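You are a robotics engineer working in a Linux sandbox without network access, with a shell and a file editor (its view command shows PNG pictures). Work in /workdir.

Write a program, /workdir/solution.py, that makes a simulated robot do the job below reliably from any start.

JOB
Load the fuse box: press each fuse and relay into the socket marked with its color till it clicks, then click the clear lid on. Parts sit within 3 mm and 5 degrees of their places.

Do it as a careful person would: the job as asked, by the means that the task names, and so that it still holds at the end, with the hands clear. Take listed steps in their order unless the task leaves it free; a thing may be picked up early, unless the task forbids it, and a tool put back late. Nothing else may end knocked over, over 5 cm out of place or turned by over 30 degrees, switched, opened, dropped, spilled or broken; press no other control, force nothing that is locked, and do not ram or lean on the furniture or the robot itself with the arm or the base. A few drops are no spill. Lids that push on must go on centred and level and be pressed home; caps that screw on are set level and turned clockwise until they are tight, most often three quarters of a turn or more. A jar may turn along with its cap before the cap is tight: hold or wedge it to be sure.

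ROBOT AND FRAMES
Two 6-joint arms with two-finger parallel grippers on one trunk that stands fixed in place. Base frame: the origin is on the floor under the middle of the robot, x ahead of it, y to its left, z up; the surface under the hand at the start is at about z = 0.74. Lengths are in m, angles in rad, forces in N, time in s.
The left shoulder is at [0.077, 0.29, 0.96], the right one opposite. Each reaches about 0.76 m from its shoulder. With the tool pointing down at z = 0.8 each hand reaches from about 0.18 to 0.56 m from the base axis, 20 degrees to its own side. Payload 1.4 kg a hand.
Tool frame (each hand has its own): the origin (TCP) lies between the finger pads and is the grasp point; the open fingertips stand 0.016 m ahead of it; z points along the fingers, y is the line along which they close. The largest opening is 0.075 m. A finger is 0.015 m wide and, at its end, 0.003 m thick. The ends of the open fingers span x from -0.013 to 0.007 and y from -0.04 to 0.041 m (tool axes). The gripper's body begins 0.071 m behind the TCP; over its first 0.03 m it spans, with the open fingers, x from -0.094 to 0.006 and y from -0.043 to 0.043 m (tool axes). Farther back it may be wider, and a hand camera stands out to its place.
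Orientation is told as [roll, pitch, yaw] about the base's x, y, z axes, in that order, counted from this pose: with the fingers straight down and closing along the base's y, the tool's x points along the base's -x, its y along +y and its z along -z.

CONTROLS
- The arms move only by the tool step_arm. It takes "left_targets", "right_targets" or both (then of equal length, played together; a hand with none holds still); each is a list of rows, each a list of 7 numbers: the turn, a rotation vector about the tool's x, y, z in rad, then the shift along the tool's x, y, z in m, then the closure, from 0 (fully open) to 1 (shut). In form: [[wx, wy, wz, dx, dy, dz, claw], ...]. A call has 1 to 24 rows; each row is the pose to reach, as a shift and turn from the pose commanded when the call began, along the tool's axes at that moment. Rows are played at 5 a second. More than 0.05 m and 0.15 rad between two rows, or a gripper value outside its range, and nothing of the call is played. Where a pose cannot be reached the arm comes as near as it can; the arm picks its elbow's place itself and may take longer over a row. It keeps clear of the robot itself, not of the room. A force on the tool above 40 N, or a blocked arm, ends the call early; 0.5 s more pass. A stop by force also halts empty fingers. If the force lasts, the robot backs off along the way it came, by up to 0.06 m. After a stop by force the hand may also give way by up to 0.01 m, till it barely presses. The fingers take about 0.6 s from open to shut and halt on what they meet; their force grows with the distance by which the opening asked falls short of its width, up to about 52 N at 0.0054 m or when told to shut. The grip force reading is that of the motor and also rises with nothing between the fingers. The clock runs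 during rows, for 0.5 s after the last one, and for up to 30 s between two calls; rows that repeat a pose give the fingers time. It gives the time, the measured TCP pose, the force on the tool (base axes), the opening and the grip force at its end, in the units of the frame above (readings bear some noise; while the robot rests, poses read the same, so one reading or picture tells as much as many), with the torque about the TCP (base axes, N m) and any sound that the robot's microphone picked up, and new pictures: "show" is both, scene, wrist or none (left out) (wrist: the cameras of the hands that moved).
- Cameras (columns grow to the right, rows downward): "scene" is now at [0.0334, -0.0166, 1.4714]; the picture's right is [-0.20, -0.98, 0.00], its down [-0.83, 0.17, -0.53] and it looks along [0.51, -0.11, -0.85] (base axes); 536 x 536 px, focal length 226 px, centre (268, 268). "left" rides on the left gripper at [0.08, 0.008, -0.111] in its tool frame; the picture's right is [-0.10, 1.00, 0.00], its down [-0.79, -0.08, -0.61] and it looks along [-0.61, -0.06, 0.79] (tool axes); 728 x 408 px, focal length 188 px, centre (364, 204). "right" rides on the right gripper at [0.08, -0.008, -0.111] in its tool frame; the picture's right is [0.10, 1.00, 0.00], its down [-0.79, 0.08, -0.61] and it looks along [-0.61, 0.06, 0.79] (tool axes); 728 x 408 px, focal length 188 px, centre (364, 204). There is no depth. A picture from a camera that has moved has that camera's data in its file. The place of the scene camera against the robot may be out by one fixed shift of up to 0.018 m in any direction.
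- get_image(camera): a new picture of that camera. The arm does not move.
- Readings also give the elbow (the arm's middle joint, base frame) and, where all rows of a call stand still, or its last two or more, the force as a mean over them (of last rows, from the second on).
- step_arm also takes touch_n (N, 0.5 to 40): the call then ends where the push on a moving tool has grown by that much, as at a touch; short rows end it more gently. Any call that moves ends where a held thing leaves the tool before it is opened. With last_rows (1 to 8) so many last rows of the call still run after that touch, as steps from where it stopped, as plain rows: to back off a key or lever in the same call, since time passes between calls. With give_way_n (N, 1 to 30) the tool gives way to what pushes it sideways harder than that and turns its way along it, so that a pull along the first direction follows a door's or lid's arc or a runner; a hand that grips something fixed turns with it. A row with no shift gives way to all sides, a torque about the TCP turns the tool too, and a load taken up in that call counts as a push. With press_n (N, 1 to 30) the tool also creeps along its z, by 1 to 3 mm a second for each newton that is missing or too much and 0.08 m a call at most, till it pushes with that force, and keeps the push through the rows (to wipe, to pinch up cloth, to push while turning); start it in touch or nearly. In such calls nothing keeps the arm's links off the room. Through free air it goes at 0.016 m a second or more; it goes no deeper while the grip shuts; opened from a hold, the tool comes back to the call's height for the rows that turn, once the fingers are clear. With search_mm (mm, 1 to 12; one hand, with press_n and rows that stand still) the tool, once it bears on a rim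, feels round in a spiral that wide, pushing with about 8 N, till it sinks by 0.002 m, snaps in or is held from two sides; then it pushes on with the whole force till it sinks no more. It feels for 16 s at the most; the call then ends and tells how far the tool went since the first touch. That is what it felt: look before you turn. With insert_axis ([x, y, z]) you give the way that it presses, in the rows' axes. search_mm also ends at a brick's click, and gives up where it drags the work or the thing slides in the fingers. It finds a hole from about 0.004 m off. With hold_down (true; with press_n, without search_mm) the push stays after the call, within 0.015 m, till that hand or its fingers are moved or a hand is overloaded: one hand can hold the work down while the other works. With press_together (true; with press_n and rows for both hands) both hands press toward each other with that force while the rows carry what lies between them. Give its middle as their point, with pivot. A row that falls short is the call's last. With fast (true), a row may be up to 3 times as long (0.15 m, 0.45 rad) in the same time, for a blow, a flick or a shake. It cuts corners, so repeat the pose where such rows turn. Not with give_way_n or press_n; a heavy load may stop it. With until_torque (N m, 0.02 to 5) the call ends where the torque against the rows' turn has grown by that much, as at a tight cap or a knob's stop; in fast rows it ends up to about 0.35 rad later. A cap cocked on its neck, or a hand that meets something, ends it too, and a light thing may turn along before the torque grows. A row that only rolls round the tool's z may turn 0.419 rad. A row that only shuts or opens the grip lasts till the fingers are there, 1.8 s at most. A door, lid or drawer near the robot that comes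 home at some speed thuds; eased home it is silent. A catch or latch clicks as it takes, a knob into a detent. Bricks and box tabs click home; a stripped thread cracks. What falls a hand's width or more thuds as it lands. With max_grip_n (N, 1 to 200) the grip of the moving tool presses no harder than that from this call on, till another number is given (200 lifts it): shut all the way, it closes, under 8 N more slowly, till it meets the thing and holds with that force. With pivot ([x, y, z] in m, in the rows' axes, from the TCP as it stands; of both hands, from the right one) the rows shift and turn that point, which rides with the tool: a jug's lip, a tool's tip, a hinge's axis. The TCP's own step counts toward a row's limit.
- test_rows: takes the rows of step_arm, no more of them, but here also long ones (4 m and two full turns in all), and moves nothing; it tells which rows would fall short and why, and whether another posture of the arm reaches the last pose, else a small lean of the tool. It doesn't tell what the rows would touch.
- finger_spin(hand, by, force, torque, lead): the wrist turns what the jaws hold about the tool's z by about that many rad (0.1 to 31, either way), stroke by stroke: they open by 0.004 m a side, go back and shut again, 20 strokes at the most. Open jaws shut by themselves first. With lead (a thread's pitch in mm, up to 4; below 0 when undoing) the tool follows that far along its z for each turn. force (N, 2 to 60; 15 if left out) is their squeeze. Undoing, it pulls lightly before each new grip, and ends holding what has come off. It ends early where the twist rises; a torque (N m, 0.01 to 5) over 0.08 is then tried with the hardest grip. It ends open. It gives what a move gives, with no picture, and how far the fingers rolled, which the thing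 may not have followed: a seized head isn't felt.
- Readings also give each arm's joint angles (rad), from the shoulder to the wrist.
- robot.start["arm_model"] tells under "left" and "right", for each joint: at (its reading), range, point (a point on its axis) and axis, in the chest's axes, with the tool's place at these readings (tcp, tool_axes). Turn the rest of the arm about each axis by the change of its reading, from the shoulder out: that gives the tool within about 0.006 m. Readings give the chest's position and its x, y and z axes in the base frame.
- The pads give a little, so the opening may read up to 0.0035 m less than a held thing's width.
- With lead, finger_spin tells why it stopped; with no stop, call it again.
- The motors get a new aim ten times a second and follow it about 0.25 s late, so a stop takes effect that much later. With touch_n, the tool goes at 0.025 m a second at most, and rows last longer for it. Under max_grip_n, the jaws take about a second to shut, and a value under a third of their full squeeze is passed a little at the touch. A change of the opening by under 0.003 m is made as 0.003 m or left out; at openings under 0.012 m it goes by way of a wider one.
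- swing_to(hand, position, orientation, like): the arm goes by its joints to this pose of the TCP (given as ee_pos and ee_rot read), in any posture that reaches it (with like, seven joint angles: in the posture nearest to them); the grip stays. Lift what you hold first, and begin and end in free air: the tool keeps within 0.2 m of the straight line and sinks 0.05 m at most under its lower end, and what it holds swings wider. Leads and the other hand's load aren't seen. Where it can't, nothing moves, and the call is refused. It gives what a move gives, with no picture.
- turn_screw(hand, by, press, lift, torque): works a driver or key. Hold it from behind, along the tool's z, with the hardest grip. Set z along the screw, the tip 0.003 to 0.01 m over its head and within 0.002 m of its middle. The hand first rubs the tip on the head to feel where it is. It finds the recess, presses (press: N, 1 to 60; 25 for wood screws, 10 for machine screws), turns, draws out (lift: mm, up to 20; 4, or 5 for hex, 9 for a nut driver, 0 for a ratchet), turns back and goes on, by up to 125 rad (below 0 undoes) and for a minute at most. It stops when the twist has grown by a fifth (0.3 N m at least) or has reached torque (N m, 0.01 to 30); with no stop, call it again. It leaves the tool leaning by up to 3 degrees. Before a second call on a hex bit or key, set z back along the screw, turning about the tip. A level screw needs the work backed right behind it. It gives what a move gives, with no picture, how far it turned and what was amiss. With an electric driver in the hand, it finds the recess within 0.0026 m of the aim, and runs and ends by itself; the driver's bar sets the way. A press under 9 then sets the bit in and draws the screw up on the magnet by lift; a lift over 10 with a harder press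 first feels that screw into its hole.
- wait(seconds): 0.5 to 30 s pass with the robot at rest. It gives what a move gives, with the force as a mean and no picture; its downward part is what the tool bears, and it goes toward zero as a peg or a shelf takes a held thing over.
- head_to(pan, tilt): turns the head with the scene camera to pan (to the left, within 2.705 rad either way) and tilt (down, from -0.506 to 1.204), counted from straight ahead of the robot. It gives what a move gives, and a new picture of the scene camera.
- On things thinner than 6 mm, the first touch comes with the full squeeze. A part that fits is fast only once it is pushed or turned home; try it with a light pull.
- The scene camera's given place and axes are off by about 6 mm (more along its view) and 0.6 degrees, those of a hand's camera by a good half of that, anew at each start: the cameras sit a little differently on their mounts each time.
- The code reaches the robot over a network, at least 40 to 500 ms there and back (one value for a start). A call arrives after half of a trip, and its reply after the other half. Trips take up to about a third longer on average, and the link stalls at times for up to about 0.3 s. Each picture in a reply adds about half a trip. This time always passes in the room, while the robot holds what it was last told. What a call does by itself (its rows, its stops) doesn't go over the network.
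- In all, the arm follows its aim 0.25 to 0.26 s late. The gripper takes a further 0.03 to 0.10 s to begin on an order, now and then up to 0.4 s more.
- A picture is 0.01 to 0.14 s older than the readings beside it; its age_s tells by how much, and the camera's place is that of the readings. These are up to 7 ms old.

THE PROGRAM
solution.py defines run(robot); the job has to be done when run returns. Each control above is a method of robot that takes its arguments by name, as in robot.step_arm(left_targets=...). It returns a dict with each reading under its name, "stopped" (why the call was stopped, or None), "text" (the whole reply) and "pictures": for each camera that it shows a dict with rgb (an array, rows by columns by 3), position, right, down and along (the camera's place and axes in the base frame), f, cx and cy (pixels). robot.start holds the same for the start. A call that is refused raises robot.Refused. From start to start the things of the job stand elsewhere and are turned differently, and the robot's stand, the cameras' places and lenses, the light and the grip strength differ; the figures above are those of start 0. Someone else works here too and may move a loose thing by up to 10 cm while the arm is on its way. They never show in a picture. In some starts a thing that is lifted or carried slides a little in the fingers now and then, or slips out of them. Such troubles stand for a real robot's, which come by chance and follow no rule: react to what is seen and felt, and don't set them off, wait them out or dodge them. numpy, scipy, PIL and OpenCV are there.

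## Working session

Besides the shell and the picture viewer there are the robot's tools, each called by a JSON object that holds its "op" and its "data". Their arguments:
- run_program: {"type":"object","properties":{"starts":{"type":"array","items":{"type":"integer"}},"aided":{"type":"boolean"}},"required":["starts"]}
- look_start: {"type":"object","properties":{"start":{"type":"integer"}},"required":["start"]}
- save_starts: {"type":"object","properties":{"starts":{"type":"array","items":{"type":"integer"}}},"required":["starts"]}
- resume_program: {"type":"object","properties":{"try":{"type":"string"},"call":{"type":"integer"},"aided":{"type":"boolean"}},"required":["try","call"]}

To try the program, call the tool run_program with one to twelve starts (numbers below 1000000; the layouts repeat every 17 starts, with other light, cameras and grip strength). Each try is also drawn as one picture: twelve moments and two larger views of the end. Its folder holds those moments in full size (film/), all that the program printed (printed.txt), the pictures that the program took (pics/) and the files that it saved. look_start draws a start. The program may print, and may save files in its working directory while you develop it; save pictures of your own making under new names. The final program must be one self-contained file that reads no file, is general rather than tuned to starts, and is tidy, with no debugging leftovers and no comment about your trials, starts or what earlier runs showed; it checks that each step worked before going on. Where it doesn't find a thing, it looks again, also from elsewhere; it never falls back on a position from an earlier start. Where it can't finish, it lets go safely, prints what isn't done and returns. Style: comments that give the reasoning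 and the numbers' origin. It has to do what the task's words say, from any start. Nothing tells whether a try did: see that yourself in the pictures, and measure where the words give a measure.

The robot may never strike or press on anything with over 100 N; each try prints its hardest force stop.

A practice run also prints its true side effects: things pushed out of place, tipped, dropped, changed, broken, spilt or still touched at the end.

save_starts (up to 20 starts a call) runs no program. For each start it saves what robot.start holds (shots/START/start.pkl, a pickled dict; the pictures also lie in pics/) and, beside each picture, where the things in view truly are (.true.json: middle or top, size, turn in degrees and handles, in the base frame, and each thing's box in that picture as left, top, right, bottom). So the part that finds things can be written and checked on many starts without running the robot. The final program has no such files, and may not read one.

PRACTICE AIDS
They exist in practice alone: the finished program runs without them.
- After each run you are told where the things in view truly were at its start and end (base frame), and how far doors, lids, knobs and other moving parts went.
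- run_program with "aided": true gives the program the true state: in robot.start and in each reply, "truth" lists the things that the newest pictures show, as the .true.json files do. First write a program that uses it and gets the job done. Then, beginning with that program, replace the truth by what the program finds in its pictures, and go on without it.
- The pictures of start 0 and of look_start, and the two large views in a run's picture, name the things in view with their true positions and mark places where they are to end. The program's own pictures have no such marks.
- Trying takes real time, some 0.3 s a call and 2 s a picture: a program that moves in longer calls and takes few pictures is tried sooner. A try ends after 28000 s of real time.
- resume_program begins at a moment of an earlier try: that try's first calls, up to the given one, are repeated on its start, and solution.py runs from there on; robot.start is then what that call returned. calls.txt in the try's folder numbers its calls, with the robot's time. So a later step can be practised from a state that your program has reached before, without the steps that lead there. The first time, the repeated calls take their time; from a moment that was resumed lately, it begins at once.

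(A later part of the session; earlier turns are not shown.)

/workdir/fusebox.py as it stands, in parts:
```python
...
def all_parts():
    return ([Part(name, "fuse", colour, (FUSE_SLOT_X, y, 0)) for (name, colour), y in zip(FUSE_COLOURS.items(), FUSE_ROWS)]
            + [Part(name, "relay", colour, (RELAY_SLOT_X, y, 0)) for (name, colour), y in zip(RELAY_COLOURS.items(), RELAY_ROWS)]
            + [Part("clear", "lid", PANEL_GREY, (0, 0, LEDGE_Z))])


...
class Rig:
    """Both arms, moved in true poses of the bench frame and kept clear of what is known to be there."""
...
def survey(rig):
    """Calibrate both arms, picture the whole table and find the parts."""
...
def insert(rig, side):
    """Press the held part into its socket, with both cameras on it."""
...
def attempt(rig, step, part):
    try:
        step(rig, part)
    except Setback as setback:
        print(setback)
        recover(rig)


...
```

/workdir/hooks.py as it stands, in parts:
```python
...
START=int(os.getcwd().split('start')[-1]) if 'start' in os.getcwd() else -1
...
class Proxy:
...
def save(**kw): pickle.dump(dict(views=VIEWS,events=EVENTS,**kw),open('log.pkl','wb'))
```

```bash
cd /workdir && cat > solution.py <<'P'
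import sys;sys.path.insert(0,'/workdir')
from hooks import *
def run(robot):
    robot=Proxy(robot)
    try: main(robot)
    finally: save(truth=robot.truth)
def main(robot):
    rig=F.Rig(robot);rig.loose=F.all_parts();F.survey(rig)
    P={p.name:p for p in rig.loose}
    for n in {1:['pump','fan','horn'],5:['pump','horn'],8:['pump','fan','horn'],4:['pump','horn']}[START]:
        for k in range(4):
            if not P[n].seated: F.attempt(rig,F.advance,P[n])
    print('.'*3000)
P
```

```text
(no output)
```

{"op": "run_program", "data": {"starts": [1,4,5,8], "aided": true}}

```text
start 1: the program ran to its end; ended at 603 s after 315 calls; force stops 0; side effects: none; picture: runs/018_start1/film.png
truly, at the start (base frame, m): yellow maxi fuse middle [0.515, 0.045, 0.774], turned -90.0 degrees; green maxi fuse middle [0.387, -0.205, 0.752], turned 179.0 degrees; orange maxi fuse middle [0.515, -0.029, 0.774], turned -90.0 degrees; red maxi fuse middle [0.381, -0.087, 0.751], turned 150.0 degrees; blue maxi fuse middle [0.382, -0.143, 0.752], turned 180.0 degrees; brown maxi fuse middle [0.515, 0.008, 0.774], turned -90.0 degrees; white maxi fuse middle [0.366, -0.032, 0.744], turned -168.0 degrees; purple maxi fuse middle [0.673, 0.152, 0.744], turned 96.0 degrees; horn relay middle [0.669, 0.04, 0.769], turned 129.0 degrees; fan relay middle [0.627, -0.122, 0.769], turned 121.0 degrees; pump relay middle [0.515, 0.161, 0.754], turned 50.0 degrees; fuse box lid middle [0.581, -0.548, 0.786], turned 117.0 degrees; black fuse panel middle [0.505, -0.23, 0.775], turned -90.0 degrees; fuse box parts board middle [0.545, -0.23, 0.754], turned -90.0 degrees; mailer leaflet middle [0.617, 0.66, 0.913], turned -90.0 degrees
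truly, at the end (base frame, m): yellow maxi fuse middle [0.515, 0.045, 0.774], turned -90.0 degrees; green maxi fuse middle [0.386, -0.205, 0.752], turned 180.0 degrees; orange maxi fuse middle [0.515, -0.029, 0.774], turned -90.0 degrees; red maxi fuse middle [0.38, -0.087, 0.751], turned 150.0 degrees; blue maxi fuse middle [0.381, -0.143, 0.752], turned 180.0 degrees; brown maxi fuse middle [0.515, 0.008, 0.774], turned -90.0 degrees; white maxi fuse middle [0.366, -0.032, 0.744], turned -168.0 degrees; purple maxi fuse middle [0.673, 0.152, 0.744], turned 96.0 degrees; horn relay middle [0.536, -0.16, 0.803], turned 90.0 degrees; fan relay middle [0.536, -0.23, 0.803], turned 90.0 degrees; pump relay middle [0.536, -0.3, 0.803], turned 90.0 degrees; fuse box lid middle [0.581, -0.548, 0.786], turned 117.0 degrees; fuse box parts board middle [0.545, -0.23, 0.754], turned -90.0 degrees; black fuse panel middle [0.505, -0.23, 0.775], turned -90.0 degrees; fuse box leaflet middle [0.81, -0.23, 0.873], turned -90.0 degrees
..............................................................................................................................................................................................................................................................................................................................................................................................................................................................................................................................................................................................................................................................................................................................................................................................................................................................................................................................................................................................................................................................................................................................................................................................................................................................................................................................................................................................................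.....................................................................................................................................................................................................................................................................................................................................................................................................................................................................................................................................................................................................................................................................................................................................................................................................................................................................................................................................................................................................................................................................................................................................................................................

start 4: the program ran to its end; ended at 402 s after 177 calls; force stops 0; side effects: none; picture: runs/018_start4/film.png
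truly, at the start (base frame, m): yellow maxi fuse middle [0.515, 0.095, 0.774], turned -90.0 degrees; green maxi fuse middle [0.405, -0.067, 0.759], turned -151.0 degrees; orange maxi fuse middle [0.627, -0.228, 0.759], turned 64.0 degrees; red maxi fuse middle [0.405, -0.131, 0.759], turned 145.0 degrees; blue maxi fuse middle [0.399, 0.008, 0.759], turned -168.0 degrees; brown maxi fuse middle [0.513, 0.177, 0.744], turned -15.0 degrees; white maxi fuse middle [0.361, 0.065, 0.744], turned -112.0 degrees; purple maxi fuse middle [0.515, 0.132, 0.774], turned -90.0 degrees; horn relay middle [0.753, 0.122, 0.758], turned -5.0 degrees; fan relay middle [0.67, 0.044, 0.769], turned 2.0 degrees; pump relay middle [0.65, 0.085, 0.769], turned -8.0 degrees; fuse box lid middle [0.524, -0.476, 0.786], turned 54.0 degrees; black fuse panel middle [0.505, -0.18, 0.775], turned -90.0 degrees; fuse box parts board middle [0.545, -0.18, 0.754], turned -90.0 degrees; mailer leaflet middle [0.617, 0.71, 0.913], turned -90.0 degrees
truly, at the end (base frame, m): yellow maxi fuse middle [0.515, 0.095, 0.774], turned -90.0 degrees; green maxi fuse middle [0.405, -0.067, 0.759], turned -151.0 degrees; orange maxi fuse middle [0.627, -0.228, 0.759], turned 64.0 degrees; red maxi fuse middle [0.405, -0.131, 0.759], turned 145.0 degrees; blue maxi fuse middle [0.399, 0.008, 0.759], turned -168.0 degrees; brown maxi fuse middle [0.513, 0.177, 0.744], turned -15.0 degrees; white maxi fuse middle [0.361, 0.065, 0.744], turned -112.0 degrees; purple maxi fuse middle [0.515, 0.132, 0.774], turned -90.0 degrees; horn relay middle [0.537, -0.11, 0.803], turned 90.0 degrees; fan relay middle [0.67, 0.044, 0.769], turned 2.0 degrees; pump relay middle [0.536, -0.25, 0.803], turned 90.0 degrees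; fuse box lid middle [0.524, -0.476, 0.786], turned 54.0 degrees; black fuse panel middle [0.505, -0.18, 0.775], turned -90.0 degrees; fuse box parts board middle [0.545, -0.18, 0.754], turned -90.0 degrees; fuse box leaflet middle [0.81, -0.18, 0.873], turned -90.0 degrees
............................................................................................................................................................................................................................................................................................................................................................................................................................................................................................................................................................................................................................................................................................................................................................................................................................................................................................................................................................................................................................................................................................................................................................................................................................................................................................................................................................................................................................................................................................................................................................................................................................................................................................................................................................................................................................................................................................................................................................................................................................................................................................................................................................................................................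.......................................................................................................................................................................................................................................................................................................................................................................................

start 5: the program ran to its end; ended at 341 s after 148 calls; force stops 0; side effects: none; picture: runs/018_start5/film.png
truly, at the start (base frame, m): yellow maxi fuse middle [0.639, 0.176, 0.744], turned -6.0 degrees; green maxi fuse middle [0.412, -0.12, 0.761], turned 180.0 degrees; red maxi fuse middle [0.411, 0.186, 0.744], turned 110.0 degrees; blue maxi fuse middle [0.405, -0.065, 0.759], turned 99.0 degrees; brown maxi fuse middle [0.515, 0.058, 0.774], turned -90.0 degrees; white maxi fuse middle [0.364, -0.032, 0.744], turned 81.0 degrees; purple maxi fuse middle [0.515, 0.132, 0.774], turned -90.0 degrees; horn relay middle [0.743, 0.078, 0.758], turned 9.0 degrees; fan relay middle [0.639, -0.05, 0.769], turned 6.0 degrees; pump relay middle [0.548, 0.199, 0.754], turned 66.0 degrees; fuse box lid middle [0.5, -0.526, 0.785], turned 114.0 degrees; black fuse panel middle [0.505, -0.18, 0.775], turned -90.0 degrees; fuse box parts board middle [0.545, -0.18, 0.754], turned -90.0 degrees
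truly, at the end (base frame, m): yellow maxi fuse middle [0.639, 0.176, 0.744], turned -6.0 degrees; green maxi fuse middle [0.412, -0.12, 0.761], turned 180.0 degrees; orange maxi fuse middle [0.679, -0.268, 0.759], turned -79.0 degrees; red maxi fuse middle [0.411, 0.186, 0.744], turned 110.0 degrees; blue maxi fuse middle [0.405, -0.065, 0.759], turned 99.0 degrees; brown maxi fuse middle [0.515, 0.058, 0.774], turned -90.0 degrees; white maxi fuse middle [0.364, -0.032, 0.744], turned 81.0 degrees; purple maxi fuse middle [0.515, 0.132, 0.774], turned -90.0 degrees; horn relay middle [0.536, -0.111, 0.803], turned -90.0 degrees; fan relay middle [0.639, -0.05, 0.769], turned 6.0 degrees; pump relay middle [0.537, -0.25, 0.803], turned 90.0 degrees; fuse box lid middle [0.5, -0.527, 0.785], turned 114.0 degrees; fuse box parts board middle [0.545, -0.18, 0.754], turned -90.0 degrees; black fuse panel middle [0.505, -0.18, 0.775], turned -90.0 degrees; fuse box leaflet middle [0.81, -0.18, 0.873], turned -90.0 degrees
..................................................................................................................................................................................................................................................................................................................................................................................................................................................................................................................................................................................................................................................................................................................................................................................................................................................................................................................................................................................................................................................................................................................................................................................................................................................................................................................................................................................................................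.................................................................................................................................................................................................................................................................................................................................................................................................................................................................................................................................................................................................................................................................................................................................................................................................................................................................................................................................................................................................................................................................................................................................................................................

start 8: the program ran to its end; ended at 771 s after 366 calls; force stops 0; side effects: none; picture: runs/018_start8/film.png
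truly, at the start (base frame, m): yellow maxi fuse middle [0.662, 0.109, 0.759], turned 104.0 degrees; green maxi fuse middle [0.368, -0.04, 0.744], turned 119.0 degrees; orange maxi fuse middle [0.65, -0.094, 0.759], turned -98.0 degrees; red maxi fuse middle [0.445, 0.132, 0.774], turned -90.0 degrees; blue maxi fuse middle [0.404, -0.04, 0.759], turned -163.0 degrees; brown maxi fuse middle [0.674, 0.069, 0.759], turned -116.0 degrees; white maxi fuse middle [0.417, 0.177, 0.744], turned -15.0 degrees; purple maxi fuse middle [0.488, 0.184, 0.744], turned 59.0 degrees; horn relay middle [0.545, 0.203, 0.754], turned 104.0 degrees; fan relay middle [0.655, -0.283, 0.769], turned 119.0 degrees; pump relay middle [0.58, 0.207, 0.758], turned -163.0 degrees; fuse box lid middle [0.485, -0.51, 0.78], turned 155.0 degrees; black fuse panel middle [0.505, -0.18, 0.775], turned -90.0 degrees; fuse box parts board middle [0.545, -0.18, 0.754], turned -90.0 degrees
truly, at the end (base frame, m): yellow maxi fuse middle [0.662, 0.109, 0.759], turned 105.0 degrees; green maxi fuse middle [0.368, -0.04, 0.744], turned 119.0 degrees; orange maxi fuse middle [0.65, -0.094, 0.759], turned -99.0 degrees; red maxi fuse middle [0.445, 0.132, 0.774], turned -90.0 degrees; blue maxi fuse middle [0.404, -0.04, 0.759], turned -163.0 degrees; brown maxi fuse middle [0.674, 0.069, 0.759], turned -117.0 degrees; white maxi fuse middle [0.417, 0.177, 0.744], turned -15.0 degrees; purple maxi fuse middle [0.488, 0.184, 0.744], turned 59.0 degrees; horn relay middle [0.537, -0.11, 0.803], turned 90.0 degrees; fan relay middle [0.536, -0.18, 0.803], turned -90.0 degrees; pump relay middle [0.536, -0.25, 0.803], turned 90.0 degrees; fuse box lid middle [0.485, -0.51, 0.78], turned 155.0 degrees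; fuse box parts board middle [0.545, -0.18, 0.754], turned -90.0 degrees; black fuse panel middle [0.505, -0.18, 0.775], turned -90.0 degrees; fuse box leaflet middle [0.81, -0.18, 0.873], turned -90.0 degrees
.............................................................................................................................................................................................................................................................................................................................................................................................................................................................................................................................................................................................................................................................................................................................................................................................................................................................................................................................................................................................................................................................................................................................................................................................................................................................................................................................................................................................................................................................................................................................................................................................................................................................................................................................................................................................................................................................................................................................................................................................................................................................................................................................................................................................................................................................................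......................................................................................................................................................................................................................................................................................................................
```

```bash
cd /workdir; ls; wc -l src/*.py; ls runs | tail -8
```

```text
__pycache__
build.sh
dev.py
fusebox.py
hooks.py
kin.py
loc.py
mont.py
pics
py
runs
shots
solution.py
src
start0
t
v
   261 src/10_geometry.py
   169 src/20_equipment.py
   160 src/30_pictures.py
   329 src/35_parts.py
   145 src/40_calibration.py
   288 src/50_motion.py
   173 src/60_survey.py
   180 src/70_grasps.py
   206 src/80_steps.py
    73 src/90_job.py
  1984 total
016_start30
016_start33
017_start1
017_start7
018_start1
018_start4
018_start5
018_start8
```

```bash
cd /workdir; cat src/00* src/10_geometry.py src/20_equipment.py
```

```text
"""Load the fuse box: eight fuses, three relays, then the clear lid."""
import functools
import itertools

import cv2
import numpy as np
from scipy import ndimage
from scipy.sparse.csgraph import dijkstra
from scipy.spatial import ConvexHull
from scipy.spatial.distance import cdist
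from scipy.spatial.transform import Rotation

MM = 0.001
DEG = np.pi / 180
UP = np.array([0.0, 0.0, 1.0])


# ---------------------------------------------------------------- rigid motions
# Poses are 4 x 4 matrices; all helpers also take stacks of them.

def pose(rotation=np.eye(3), position=(0, 0, 0)):
    rotation, position = np.asarray(rotation, float), np.asarray(position, float)
    out = np.zeros(np.broadcast_shapes(rotation.shape[:-2], position.shape[:-1]) + (4, 4))
    out[..., :3, :3], out[..., :3, 3], out[..., 3, 3] = rotation, position, 1
    return out


def shift(position):
    return pose(position=position)


def turn(axis, angle):
    """Rotation about the x (0), y (1) or z (2) axis."""
    angle = np.asarray(angle, float)
    i, j = (axis + 1) % 3, (axis + 2) % 3
    out = np.zeros(angle.shape + (4, 4))
    out[..., axis, axis] = out[..., 3, 3] = 1
    out[..., i, i] = out[..., j, j] = np.cos(angle)
    out[..., j, i], out[..., i, j] = np.sin(angle), -np.sin(angle)
    return out


def inv(frame):
    back = np.swapaxes(frame[..., :3, :3], -1, -2)
    return pose(back, -(back @ frame[..., :3, 3:])[..., 0])


def apply(frame, points):
    """Points (n, 3), given in a frame, as seen from outside it."""
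    return points @ np.swapaxes(frame[..., :3, :3], -1, -2) + frame[..., None, :3, 3]


def twist(frame):
    """Rotation vector and shift of one pose."""
    return np.r_[Rotation.from_matrix(frame[:3, :3]).as_rotvec(), frame[:3, 3]]


def untwist(six):
    six = np.asarray(six, float)
    return pose(Rotation.from_rotvec(np.array(six[..., :3])).as_matrix(), six[..., 3:])


def norm(vectors):
    return np.linalg.norm(vectors, axis=-1)


def unit(vectors):
    return vectors / np.maximum(norm(vectors), 1e-12)[..., None]


def grid(*axes):
    """All combinations of the given values, one array for each axis."""
    return [a.ravel() for a in np.meshgrid(*axes, indexing="ij")]


# ---------------------------------------------------------------- arm kinematics
# Link sizes and joint ranges are those of robot.start["arm_model"]. The six angles are:
# swivel, shoulder, elbow, wrist pitch, wrist side tilt, roll.

ARM_BASE = {"left": np.array([0.06, 0.3, 0.96]), "right": np.array([0.06, -0.3, 0.96])}
SHOULDER_OUT, UPPER_ARM, WRIST_LINK = 0.02, 0.264, 0.074
FOREARM, FOREARM_BEND = np.hypot(0.245, 0.06), np.arctan2(0.06, 0.245)
WRIST_TO_TCP = np.array([0.044, 0.0, 0.1663])
TOOL_DOWN = pose(np.diag([-1.0, 1.0, -1.0]))
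# The elbow is kept 0.2 rad short of straight, where small shifts would need large turns.
JOINT_LOW = np.array([-1.6, -1.0, FOREARM_BEND + 0.2, -1.536, -1.536, -2.059])
JOINT_HIGH = np.array([1.6, 2.059, 2.9, 1.536, 1.536, 2.059])


def arm_points(side, q):
    """Elbow, wrist pitch joint and wrist centre."""
    swivel, shoulder, elbow, pitch = np.moveaxis(q[..., :4], -1, 0)
    out = np.stack([np.cos(swivel), np.sin(swivel), 0 * swivel], -1)
    point, points = ARM_BASE[side] + SHOULDER_OUT * out, []
    for length, lean in ((UPPER_ARM, shoulder), (FOREARM, shoulder + elbow - FOREARM_BEND),
                         (WRIST_LINK, shoulder + elbow + pitch)):
        point = point + length * (np.sin(lean)[..., None] * out + np.cos(lean)[..., None] * UP)
        points.append(point)
    return points


def forward(side, q):
    frame = (turn(2, q[..., 0]) @ turn(1, q[..., 1:4].sum(-1) - np.pi) @ turn(0, q[..., 4])
             @ turn(2, q[..., 5]) @ TOOL_DOWN)
    frame[..., :3, 3] = arm_points(side, q)[2] + frame[..., :3, :3] @ WRIST_TO_TCP
    return frame


def inverse(side, tool):
    """Joint angles (elbow up) for tool poses; out of reach shows as an elbow out of range."""
    wrist = tool[..., :3, 3] - tool[..., :3, :3] @ WRIST_TO_TCP - ARM_BASE[side]
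    swivel = np.arctan2(wrist[..., 1], wrist[..., 0])
    m = turn(2, -swivel) @ tool @ TOOL_DOWN
    pitch = np.arctan2(m[..., 0, 2], m[..., 2, 2])
    out = np.hypot(wrist[..., 0], wrist[..., 1]) - SHOULDER_OUT + WRIST_LINK * np.sin(pitch)
    up = wrist[..., 2] + WRIST_LINK * np.cos(pitch)
    cosine = (out ** 2 + up ** 2 - UPPER_ARM ** 2 - FOREARM ** 2) / (2 * UPPER_ARM * FOREARM)
    bend = np.arccos(np.clip(cosine, -1, 1))
    shoulder = np.arctan2(out, up) - np.arctan2(FOREARM * np.sin(bend), UPPER_ARM + FOREARM * np.cos(bend))
    elbow = bend + FOREARM_BEND
    return np.stack([swivel, shoulder, elbow, pitch + np.pi - shoulder - elbow,
                     -np.arcsin(np.clip(m[..., 1, 2], -1, 1)), np.arctan2(m[..., 1, 0], m[..., 1, 1])], -1)


def joint_room(q):
    """How far the nearest joint is from its end; below 0 the pose is out of reach."""
    return np.minimum(q - JOINT_LOW, JOINT_HIGH - q).min(-1)


def jacobian(side, q):
    """Turn (rows 0-2) and shift (rows 3-5) of the TCP in base axes for each joint."""
    here, step = forward(side, q), 1e-6
    moved = forward(side, q + step * np.eye(6))
    spin = Rotation.from_matrix(moved[:, :3, :3] @ here[:3, :3].T).as_rotvec()
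    return np.c_[spin, moved[:, :3, 3] - here[:3, 3]].T / step


def gravity_load(q):
    """Rough gravity torque (N m) on each joint; it only scales the sag that is calibrated."""
    def energy(angles):
        elbow, wrist, _ = arm_points("left", angles)
        hand = apply(forward("left", angles), np.array([[-0.035, 0, -0.11]]))[..., 0, :]
        return 9.81 * (1.2 * elbow[..., 2] + 0.95 * wrist[..., 2] + 0.9 * hand[..., 2])
    q = q[..., None, :]
    return (energy(q + 1e-5 * np.eye(6)) - energy(q)) / 1e-5


# ---------------------------------------------------------------- shapes

def corners(x, y, z):
    """Corners (m) of a box whose three ranges are given in mm."""
    return np.array(list(itertools.product(x, y, z)), float) * MM


class Solid:
    """A union of convex pieces, for clearance and line-of-sight checks.

    `points` lie along its edges, `step` mm apart (one value, or one for each piece).
    """

    def __init__(self, *pieces, step=10):
        self.planes, points = [], []
        for piece, spacing in zip(pieces, np.broadcast_to(step, len(pieces))):
            planes = np.unique(ConvexHull(piece).equations.round(6), axis=0)
            touches = np.abs(piece @ planes[:, :3].T + planes[:, 3]) < 1e-5
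            self.planes.append(planes.astype(np.float32))
            points += [np.linspace(piece[i], piece[j], 2 + int(norm(piece[i] - piece[j]) / (spacing * MM)))
                       for i, j in itertools.combinations(range(len(piece)), 2) if (touches[i] & touches[j]).sum() > 1]
        self.points = np.unique(np.vstack(points).round(6), axis=0)
        self.low, self.high = self.points.min(0), self.points.max(0)
        self.box = corners(*np.c_[self.low, self.high] / MM)

    def distance(self, points):
        """Lower bound of the distance to points in the solid's frame; below 0 inside."""
        flat = points.reshape(-1, 3).astype(np.float32).T
        gaps = [(p[:, :3] @ flat + p[:, 3:]).max(0) for p in self.planes]
        return np.min(gaps, 0).reshape(points.shape[:-1])

    def entry(self, eye, points, grow=0.0):
        """How far along the way from the eye to each point the solid, grown by a margin, is met; or inf."""
        first, rays = np.full(len(points), np.inf), (points - eye).T.astype(np.float32)
        for p in self.planes:
            start = (p[:, :3] @ eye + p[:, 3] - grow).astype(np.float32)[:, None]
            rate = p[:, :3] @ rays
            cross = -start / np.where(np.abs(rate) < 1e-9, 1e-9, rate)
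            enter = np.where(rate < 0, cross, 0).max(0)
            first = np.where(enter < np.where(rate < 0, np.inf, cross).min(0), np.minimum(enter, first), first)
        return first


def entries(eye, points, things, grow=0.0):
    """The first entry into any of some (pose, solid) things, as for a single solid."""
    first = np.full(len(points), np.inf)
    rays = unit(points - eye)
    for frame, solid in things:
        middle, back = apply(frame, solid.box).mean(0) - eye, inv(frame)
        near = np.flatnonzero(middle @ middle - (rays @ middle) ** 2 < (norm(solid.high - solid.low) / 2 + 0.005) ** 2)
        if len(near):
            first[near] = np.minimum(first[near], solid.entry(apply(back, eye[None])[0], apply(back, points[near]), grow))
    return first


def within(points, low, high):
    return ((points > low) & (points < high)).all(-1)


def clearance(points, things, limit=0.03):
    """Least distance (up to a limit) from each set of points (..., n, 3) to (pose, solid) things."""
    flat = points.reshape(-1, 3).astype(np.float32)
    gaps = np.full(len(flat), limit, np.float32)
    for frame, solid in things:
        box = apply(frame, solid.box)
        low, high = box.min(0) - limit, box.max(0) + limit
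        near = np.flatnonzero((flat[:, 2] < high[2]) & (flat[:, 1] < high[1]) & (flat[:, 1] > low[1]))
        near = near[within(flat[near], low, high)]
        if len(near):
            gaps[near] = np.minimum(gaps[near], solid.distance(apply(inv(frame), flat[near])))
    return gaps.reshape(points.shape[:-1]).min(-1)


def separation(frames, solid, things, limit=0.03):
    """Least distance (up to a limit) between the things and a solid in each of a stack of poses."""
    others, gaps = np.vstack([apply(frame, thing.points) for frame, thing in things]), []
    for i in range(0, len(frames), 200):
        chunk = frames[i:i + 200]
        points = apply(chunk, solid.points)
        near = others[within(others, points.min((0, 1)) - limit, points.max((0, 1)) + limit)]
        gaps.append(clearance(points, things, limit))
        if len(near):
            gaps[-1] = np.minimum(gaps[-1], clearance(apply(inv(chunk), near), [(np.eye(4), solid)], limit))
    return np.concatenate(gaps + [[]])


# The hand in its tool frame (mm). The tip is as the task gives it; the rest was measured in
# pictures from the other hand: a finger is a wedge, straight on the camera's side (+x) and
# flaring at 45 degrees on the other. Rows: z, least x, thickness.
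FINGER_FRONT, FINGER_TIP, FULL_OPENING = 7, 16, 0.075
FINGER_PROFILE = [(16, -11, 3), (-10, -31, 7.5), (-31, -52, 15), (-52, -97, 24), (-71, -97, 26)]
HAND_PIECES = [corners((-100, 10), (-50, 50), (-84, -52)),           # body and finger racks
               corners((-75, -13), (-31, 31), (-140, -84)),          # grip motor
               corners((-110, 22), (-66, 66), (-270, -135)),         # wrist motors, at any roll
               corners((-15, 75), (-12, 12), (-117, -105)),          # camera stalk
               np.array([(x, y, z) for x, z in ((88, -103), (105, -124), (88, -137), (71, -116))
                         for y in (-30, 30)]) * MM]                  # camera
LINK_RADIUS = 0.045
LINK = Solid(corners((-40, 40), (-40, 40), (-30, 290)), step=40)
BODY = Solid(*HAND_PIECES, step=25)


@functools.cache
def hand_solid(opening_mm, count, stroke_mm=0):
    fingers, pieces = [], HAND_PIECES[:count]
    for sign, cuts in itertools.product((1, -1), zip(FINGER_PROFILE, FINGER_PROFILE[1:])):
        fingers.append(np.vstack([corners((back, FINGER_FRONT), sign * (opening_mm / 2 + np.array([0, thick + stroke_mm])), (z,))
                                  for z, back, thick in cuts]))
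    return Solid(*fingers, *pieces, step=[5, 12, 25, 40] * 2 + [25] * len(pieces))


def hand_shape(opening, count=len(HAND_PIECES), stroke=0.0):
    """The fingers with the room that each needs to open by a stroke, and so many of the hand's other pieces."""
    return hand_solid(round(float(opening) / MM), count, round(float(stroke) / MM))
# ---------------------------------------------------------------- the equipment
# Sizes (mm) were measured in the hand cameras' pictures. The bench frame has its origin in
# the middle of the panel's top, x away from the robot and y to the left. Where the bench
# stands is found in the pictures.

MAT_Z, BOARD_Z, HOLDER_Z, LEDGE_Z = -55, -40, -26, -10
BOARD = ((-110, 190), (-340, 340), (MAT_Z, BOARD_Z))
HOLDER = ((-87.3, 126), (180, 332.5), (BOARD_Z, HOLDER_Z))
PANEL = ((-55, 55), (-117, 117), (BOARD_Z, 0))
NAME_PLATE = ((-104, -87.5), (-84.5, 84.5))
HANDLE = ((-6, 6), (-25, 25), (25, 37))                    # in the lid's own frame
HOLDER_SLOTS = {"fuse": [(x, y) for x in (-60, 10) for y in (201, 238, 275, 312)],
                "relay": [(92, y) for y in (200, 256, 312)], "lid": []}
FUSE_COLOURS = {"yellow": (215, 175, 35), "green": (55, 135, 70), "orange": (215, 90, 35),
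                "red": (200, 62, 62), "blue": (70, 105, 205), "brown": (125, 82, 66),
                "white": (240, 240, 240), "purple": (140, 75, 195)}
RELAY_COLOURS = {"horn": (150, 150, 153), "fan": (55, 180, 165), "pump": (235, 118, 158)}
SURFACE_COLOURS = {"mat": (84, 98, 83), "board": (205, 183, 143), "holder": (127, 93, 70)}
PANEL_GREY = np.array([60.0, 60.0, 60.0])
FUSE_ROWS, RELAY_ROWS = (3.5 - np.arange(8)) * 27, (1 - np.arange(3)) * 70
FUSE_SLOT_X, RELAY_SLOT_X = -17.5, 31.6

FIXTURES = Solid(corners(*BOARD), corners(*HOLDER), corners(*PANEL),
                 corners((-59, 59), (-121, 121), (BOARD_Z, LEDGE_Z)),      # ledge for the lid
                 corners((-68, 68), (-142, 142), (BOARD_Z, -33)),          # foot plate
                 corners((-79, 79), (-101, 101), (BOARD_Z, -34)),          # stops round it
                 corners((-42, 42), (-155, 155), (BOARD_Z, -34)),
                 corners((-27, 27), (117, 136), (BOARD_Z, -18)), step=15)  # terminal studs
MAT = Solid(corners((-900, 900), (-1500, 1500), (-300, MAT_Z)), step=9999)
# The instruction leaflet (A3) stands right behind the board and leans back by 30 degrees.
LEAFLET = Solid(np.vstack([corners((203, 440), (-214, 214), (MAT_Z,)),
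                           corners((354, 440), (-214, 214), (208,))]), step=25)
# In the base frame: the beam that carries the arms, the head's post, and the far ends of the
# table, where other papers stand.
ROOM = Solid(corners((-300, 170), (-900, 900), (600, 905)), corners((-150, 90), (-70, 70), (900, 1600)),
             corners((-300, 1300), (600, 1200), (600, 1300)), step=200)


def surface_height(points):
    """Height of the mat, board, holder or panel under bench points."""
    height = np.full(points.shape[:-1], MAT_Z * MM)
    for box in np.array([BOARD, HOLDER, PANEL]) * MM:
        height[within(points[..., :2], *box[:2].T)] = box[2, 1]
    return height


class Edges:
    """Points along straight edges, each with the outward normals of its two faces.

    An edge is part of the outline when just one of its faces is turned to the camera.
    `contrast` is the expected colour step inward, or zero where it is to be read off.
    """

    def __init__(self, rows):
        self.rows = np.asarray(rows, float).reshape(-1, 6, 3)
        self.points, self.along, self.inward, self.face, self.other, self.contrast = self.rows.transpose(1, 0, 2)

    def __add__(self, more):
        return Edges(np.vstack([self.rows, more.rows]))

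    def __getitem__(self, keep):
        return Edges(self.rows[keep])

    def outline(self, eye):
        sight = eye - self.points
        return self[((sight * self.face).sum(1) > 0) != ((sight * self.other).sum(1) > 0)]


def line_edges(start, end, step, inward, face=UP, other=-UP, contrast=(0, 0, 0)):
    """Edge points every `step` mm, leaving out the blurred corners."""
    start, end = np.array(start, float), np.array(end, float)
    length = norm(end - start)
    along, trim = (end - start) / length, min(0.18 * length, 3.5)
    return Edges([[(start + s * along) * MM, along, inward, face, other, contrast]
                  for s in np.linspace(trim, length - trim, max(2, round(length / step)))])


def mark_edges(x, y, z, step, contrast):
    """Edges of a rectangle printed on a level face."""
    ring = np.array([(x[0], y[0], z), (x[1], y[0], z), (x[1], y[1], z), (x[0], y[1], z)], float)
    return sum((line_edges(a, b, step, np.cross(UP, unit(b - a)), contrast=contrast)
                for a, b in zip(ring, np.roll(ring, -1, 0))), Edges([]))


def box_edges(box, step):
    edges, box, axes = Edges([]), np.array(box, float), np.eye(3)
    for k, a, b in itertools.product(range(3), (0, 1), (0, 1)):
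        i, j = (k + 1) % 3, (k + 2) % 3
        face, other = axes[i] * (2 * a - 1), axes[j] * (2 * b - 1)
        foot = axes[i] * box[i, a] + axes[j] * box[j, b]
        edges += line_edges(foot + axes[k] * box[k, 0], foot + axes[k] * box[k, 1], step,
                            -face - other, face, other)
    return edges


def panel_marks():
    """The colour marks' edges, and spots of known colour for finding the panel at all."""
    edges, spots = Edges([]), []
    for y, colour in zip(FUSE_ROWS, FUSE_COLOURS.values()):
        edges += mark_edges((-52, -35.4), (y - 11.75, y + 11.75), 0, 5, colour - PANEL_GREY)
        spots += [(-43.7 + dx, y + dy, *colour) for dx in (-6, 6) for dy in (-9, 0, 9)]
        spots += [(x, y - 7, *PANEL_GREY) for x in (-30, -18, -6)]
    for y, colour in zip(RELAY_ROWS, RELAY_COLOURS.values()):
        edges += mark_edges((2.7, 50.4), (y - 18.3, y + 18.3), 0, 6, colour - PANEL_GREY)
        edges += mark_edges((16.3, 46.8), (y - 15.15, y + 15.15), 0, 6, PANEL_GREY - colour)
        spots += [(x, y + dy, *colour) for x in (9, 31) for dy in (-16.5, 16.5)]
        spots += [(x, y, *colour) for x in (3.5, 15, 48.5)] + [(31, y + dy, *PANEL_GREY) for dy in (-27, 0, 27)]
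    spots = np.array(spots)
    return edges, np.c_[spots[:, :2] * MM, 0 * spots[:, 0]], spots[:, 2:]


PANEL_EDGES, PANEL_SPOTS, PANEL_SPOT_COLOURS = panel_marks()
BENCH_EDGES = box_edges(BOARD, 12) + box_edges(HOLDER, 12) + mark_edges(*NAME_PLATE, BOARD_Z, 12, (-1, -1, -1))


def finger_edges():
    """Outline of the fully open fingers as their own camera sees it."""
    edges = Edges([])
    for sign in (1, -1):
        y = sign * FULL_OPENING / 2 / MM
        edges += line_edges((-10.1, y, 8), (-32.6, y, -22), 4, (0, sign, 0))
        edges += line_edges((7, y + sign * 1.4, 15), (7, y + sign * 5.9, -8), 3, (0, -sign, 0))
        edges += line_edges((7, y + sign * 5.5, -10), (7, y + sign * 14.4, -31), 4, (0, -sign, 0))
    return edges


FINGER_EDGES = finger_edges()


class Part:
    """A fuse, a relay or the lid. Its frame is the panel's when it is seated, moved to the middle of its body."""

    def __init__(self, name, kind, colour, slot):
        self.name, self.kind, self.colour = name, kind, np.array(colour, float)
        # `lookalikes` are the turns that leave the bare body looking the same, or within 2.5 mm of it.
        # `prints` pair each printed zone with the face round it; a relay's name runs across the slots.
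        self.ink = -1 if name in ("yellow", "orange", "white", "horn", "pump") else 1
        if kind == "fuse":
            half, self.pin_length, self.lookalikes = np.array([14.6, 4.45, 10.8]), 12.5, turn(0, [0, np.pi])
            pins = [((x - 4, x + 4), (-0.5, 0.5)) for x in (-8.15, 8.15)]
            self.prints = [(corners((-7, 7), (y,), (-4.5, 4.5)), corners((-12.5, 12.5), (y,), (-8.5, 8.5))) for y in (-4.45, 4.45)]
            self.prints.append((corners((-4.5, 4.5), (-2.5, 2.5), (half[2],)), corners((-12.5, 12.5), (-2.5, 2.5), (half[2],))))
        elif kind == "relay":
            half, self.pin_length = np.array([14.0, 14.0, 12.75]), 11.5
            tips = np.vstack([turn(0, np.arange(4) * np.pi / 2), turn(1, [-np.pi / 2, np.pi / 2])])
            self.lookalikes = np.vstack([tips, tips @ turn(2, np.pi / 2)])
            pins = [((x - 3.15, x + 3.15), (y - 0.5, y + 0.5)) for x in (-8, 8) for y in (-8, 8)]
            self.prints = [(corners((-2.5, 2.5), (-10, 10), (half[2],)), corners((-10, 10), (-10, 10), (half[2],)))]
        else:
            half, self.pin_length, self.lookalikes = np.array([59.0, 121.0, 25.0]), 0, np.eye(4)[None]
            pins, self.prints = [], []
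        box, step, self.rounding = np.c_[-half, half], half.max() / 6, {"fuse": 1.0, "relay": 2.0, "lid": 0.0}[kind] * MM
        self.pins = [corners(x, y, (-half[2] - self.pin_length, -half[2])) for x, y in pins]
        self.half, self.body, self.edges = half * MM, Solid(corners(*box), step=2.5 * step), box_edges(box, step ** 0.7)
        extras = [corners(*HANDLE)] if kind == "lid" else self.pins
        self.solid = Solid(corners(*box), *extras, step=[min(2.5 * step, 15)] + [13] * len(extras))
        self.tip = np.array([[0, 0, -half[2] - self.pin_length]]) * MM
        self.socket = shift((np.array(slot) + half * UP) * MM)        # seated, in the panel's frame
        self.pose = None                                              # in the bench frame, or in the hand that holds it
        self.seated, self.fit, self.decoys = False, 0.0, []           # how clearly it last showed; where it turned out not to be

    def __str__(self):
        return f"{self.name} {self.kind}"


def all_parts():
    return ([Part(name, "fuse", colour, (FUSE_SLOT_X, y, 0)) for (name, colour), y in zip(FUSE_COLOURS.items(), FUSE_ROWS)]
            + [Part(name, "relay", colour, (RELAY_SLOT_X, y, 0)) for (name, colour), y in zip(RELAY_COLOURS.items(), RELAY_ROWS)]
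            + [Part("clear", "lid", PANEL_GREY, (0, 0, LEDGE_Z))])cat: 'src/00*': No such file or directory
```

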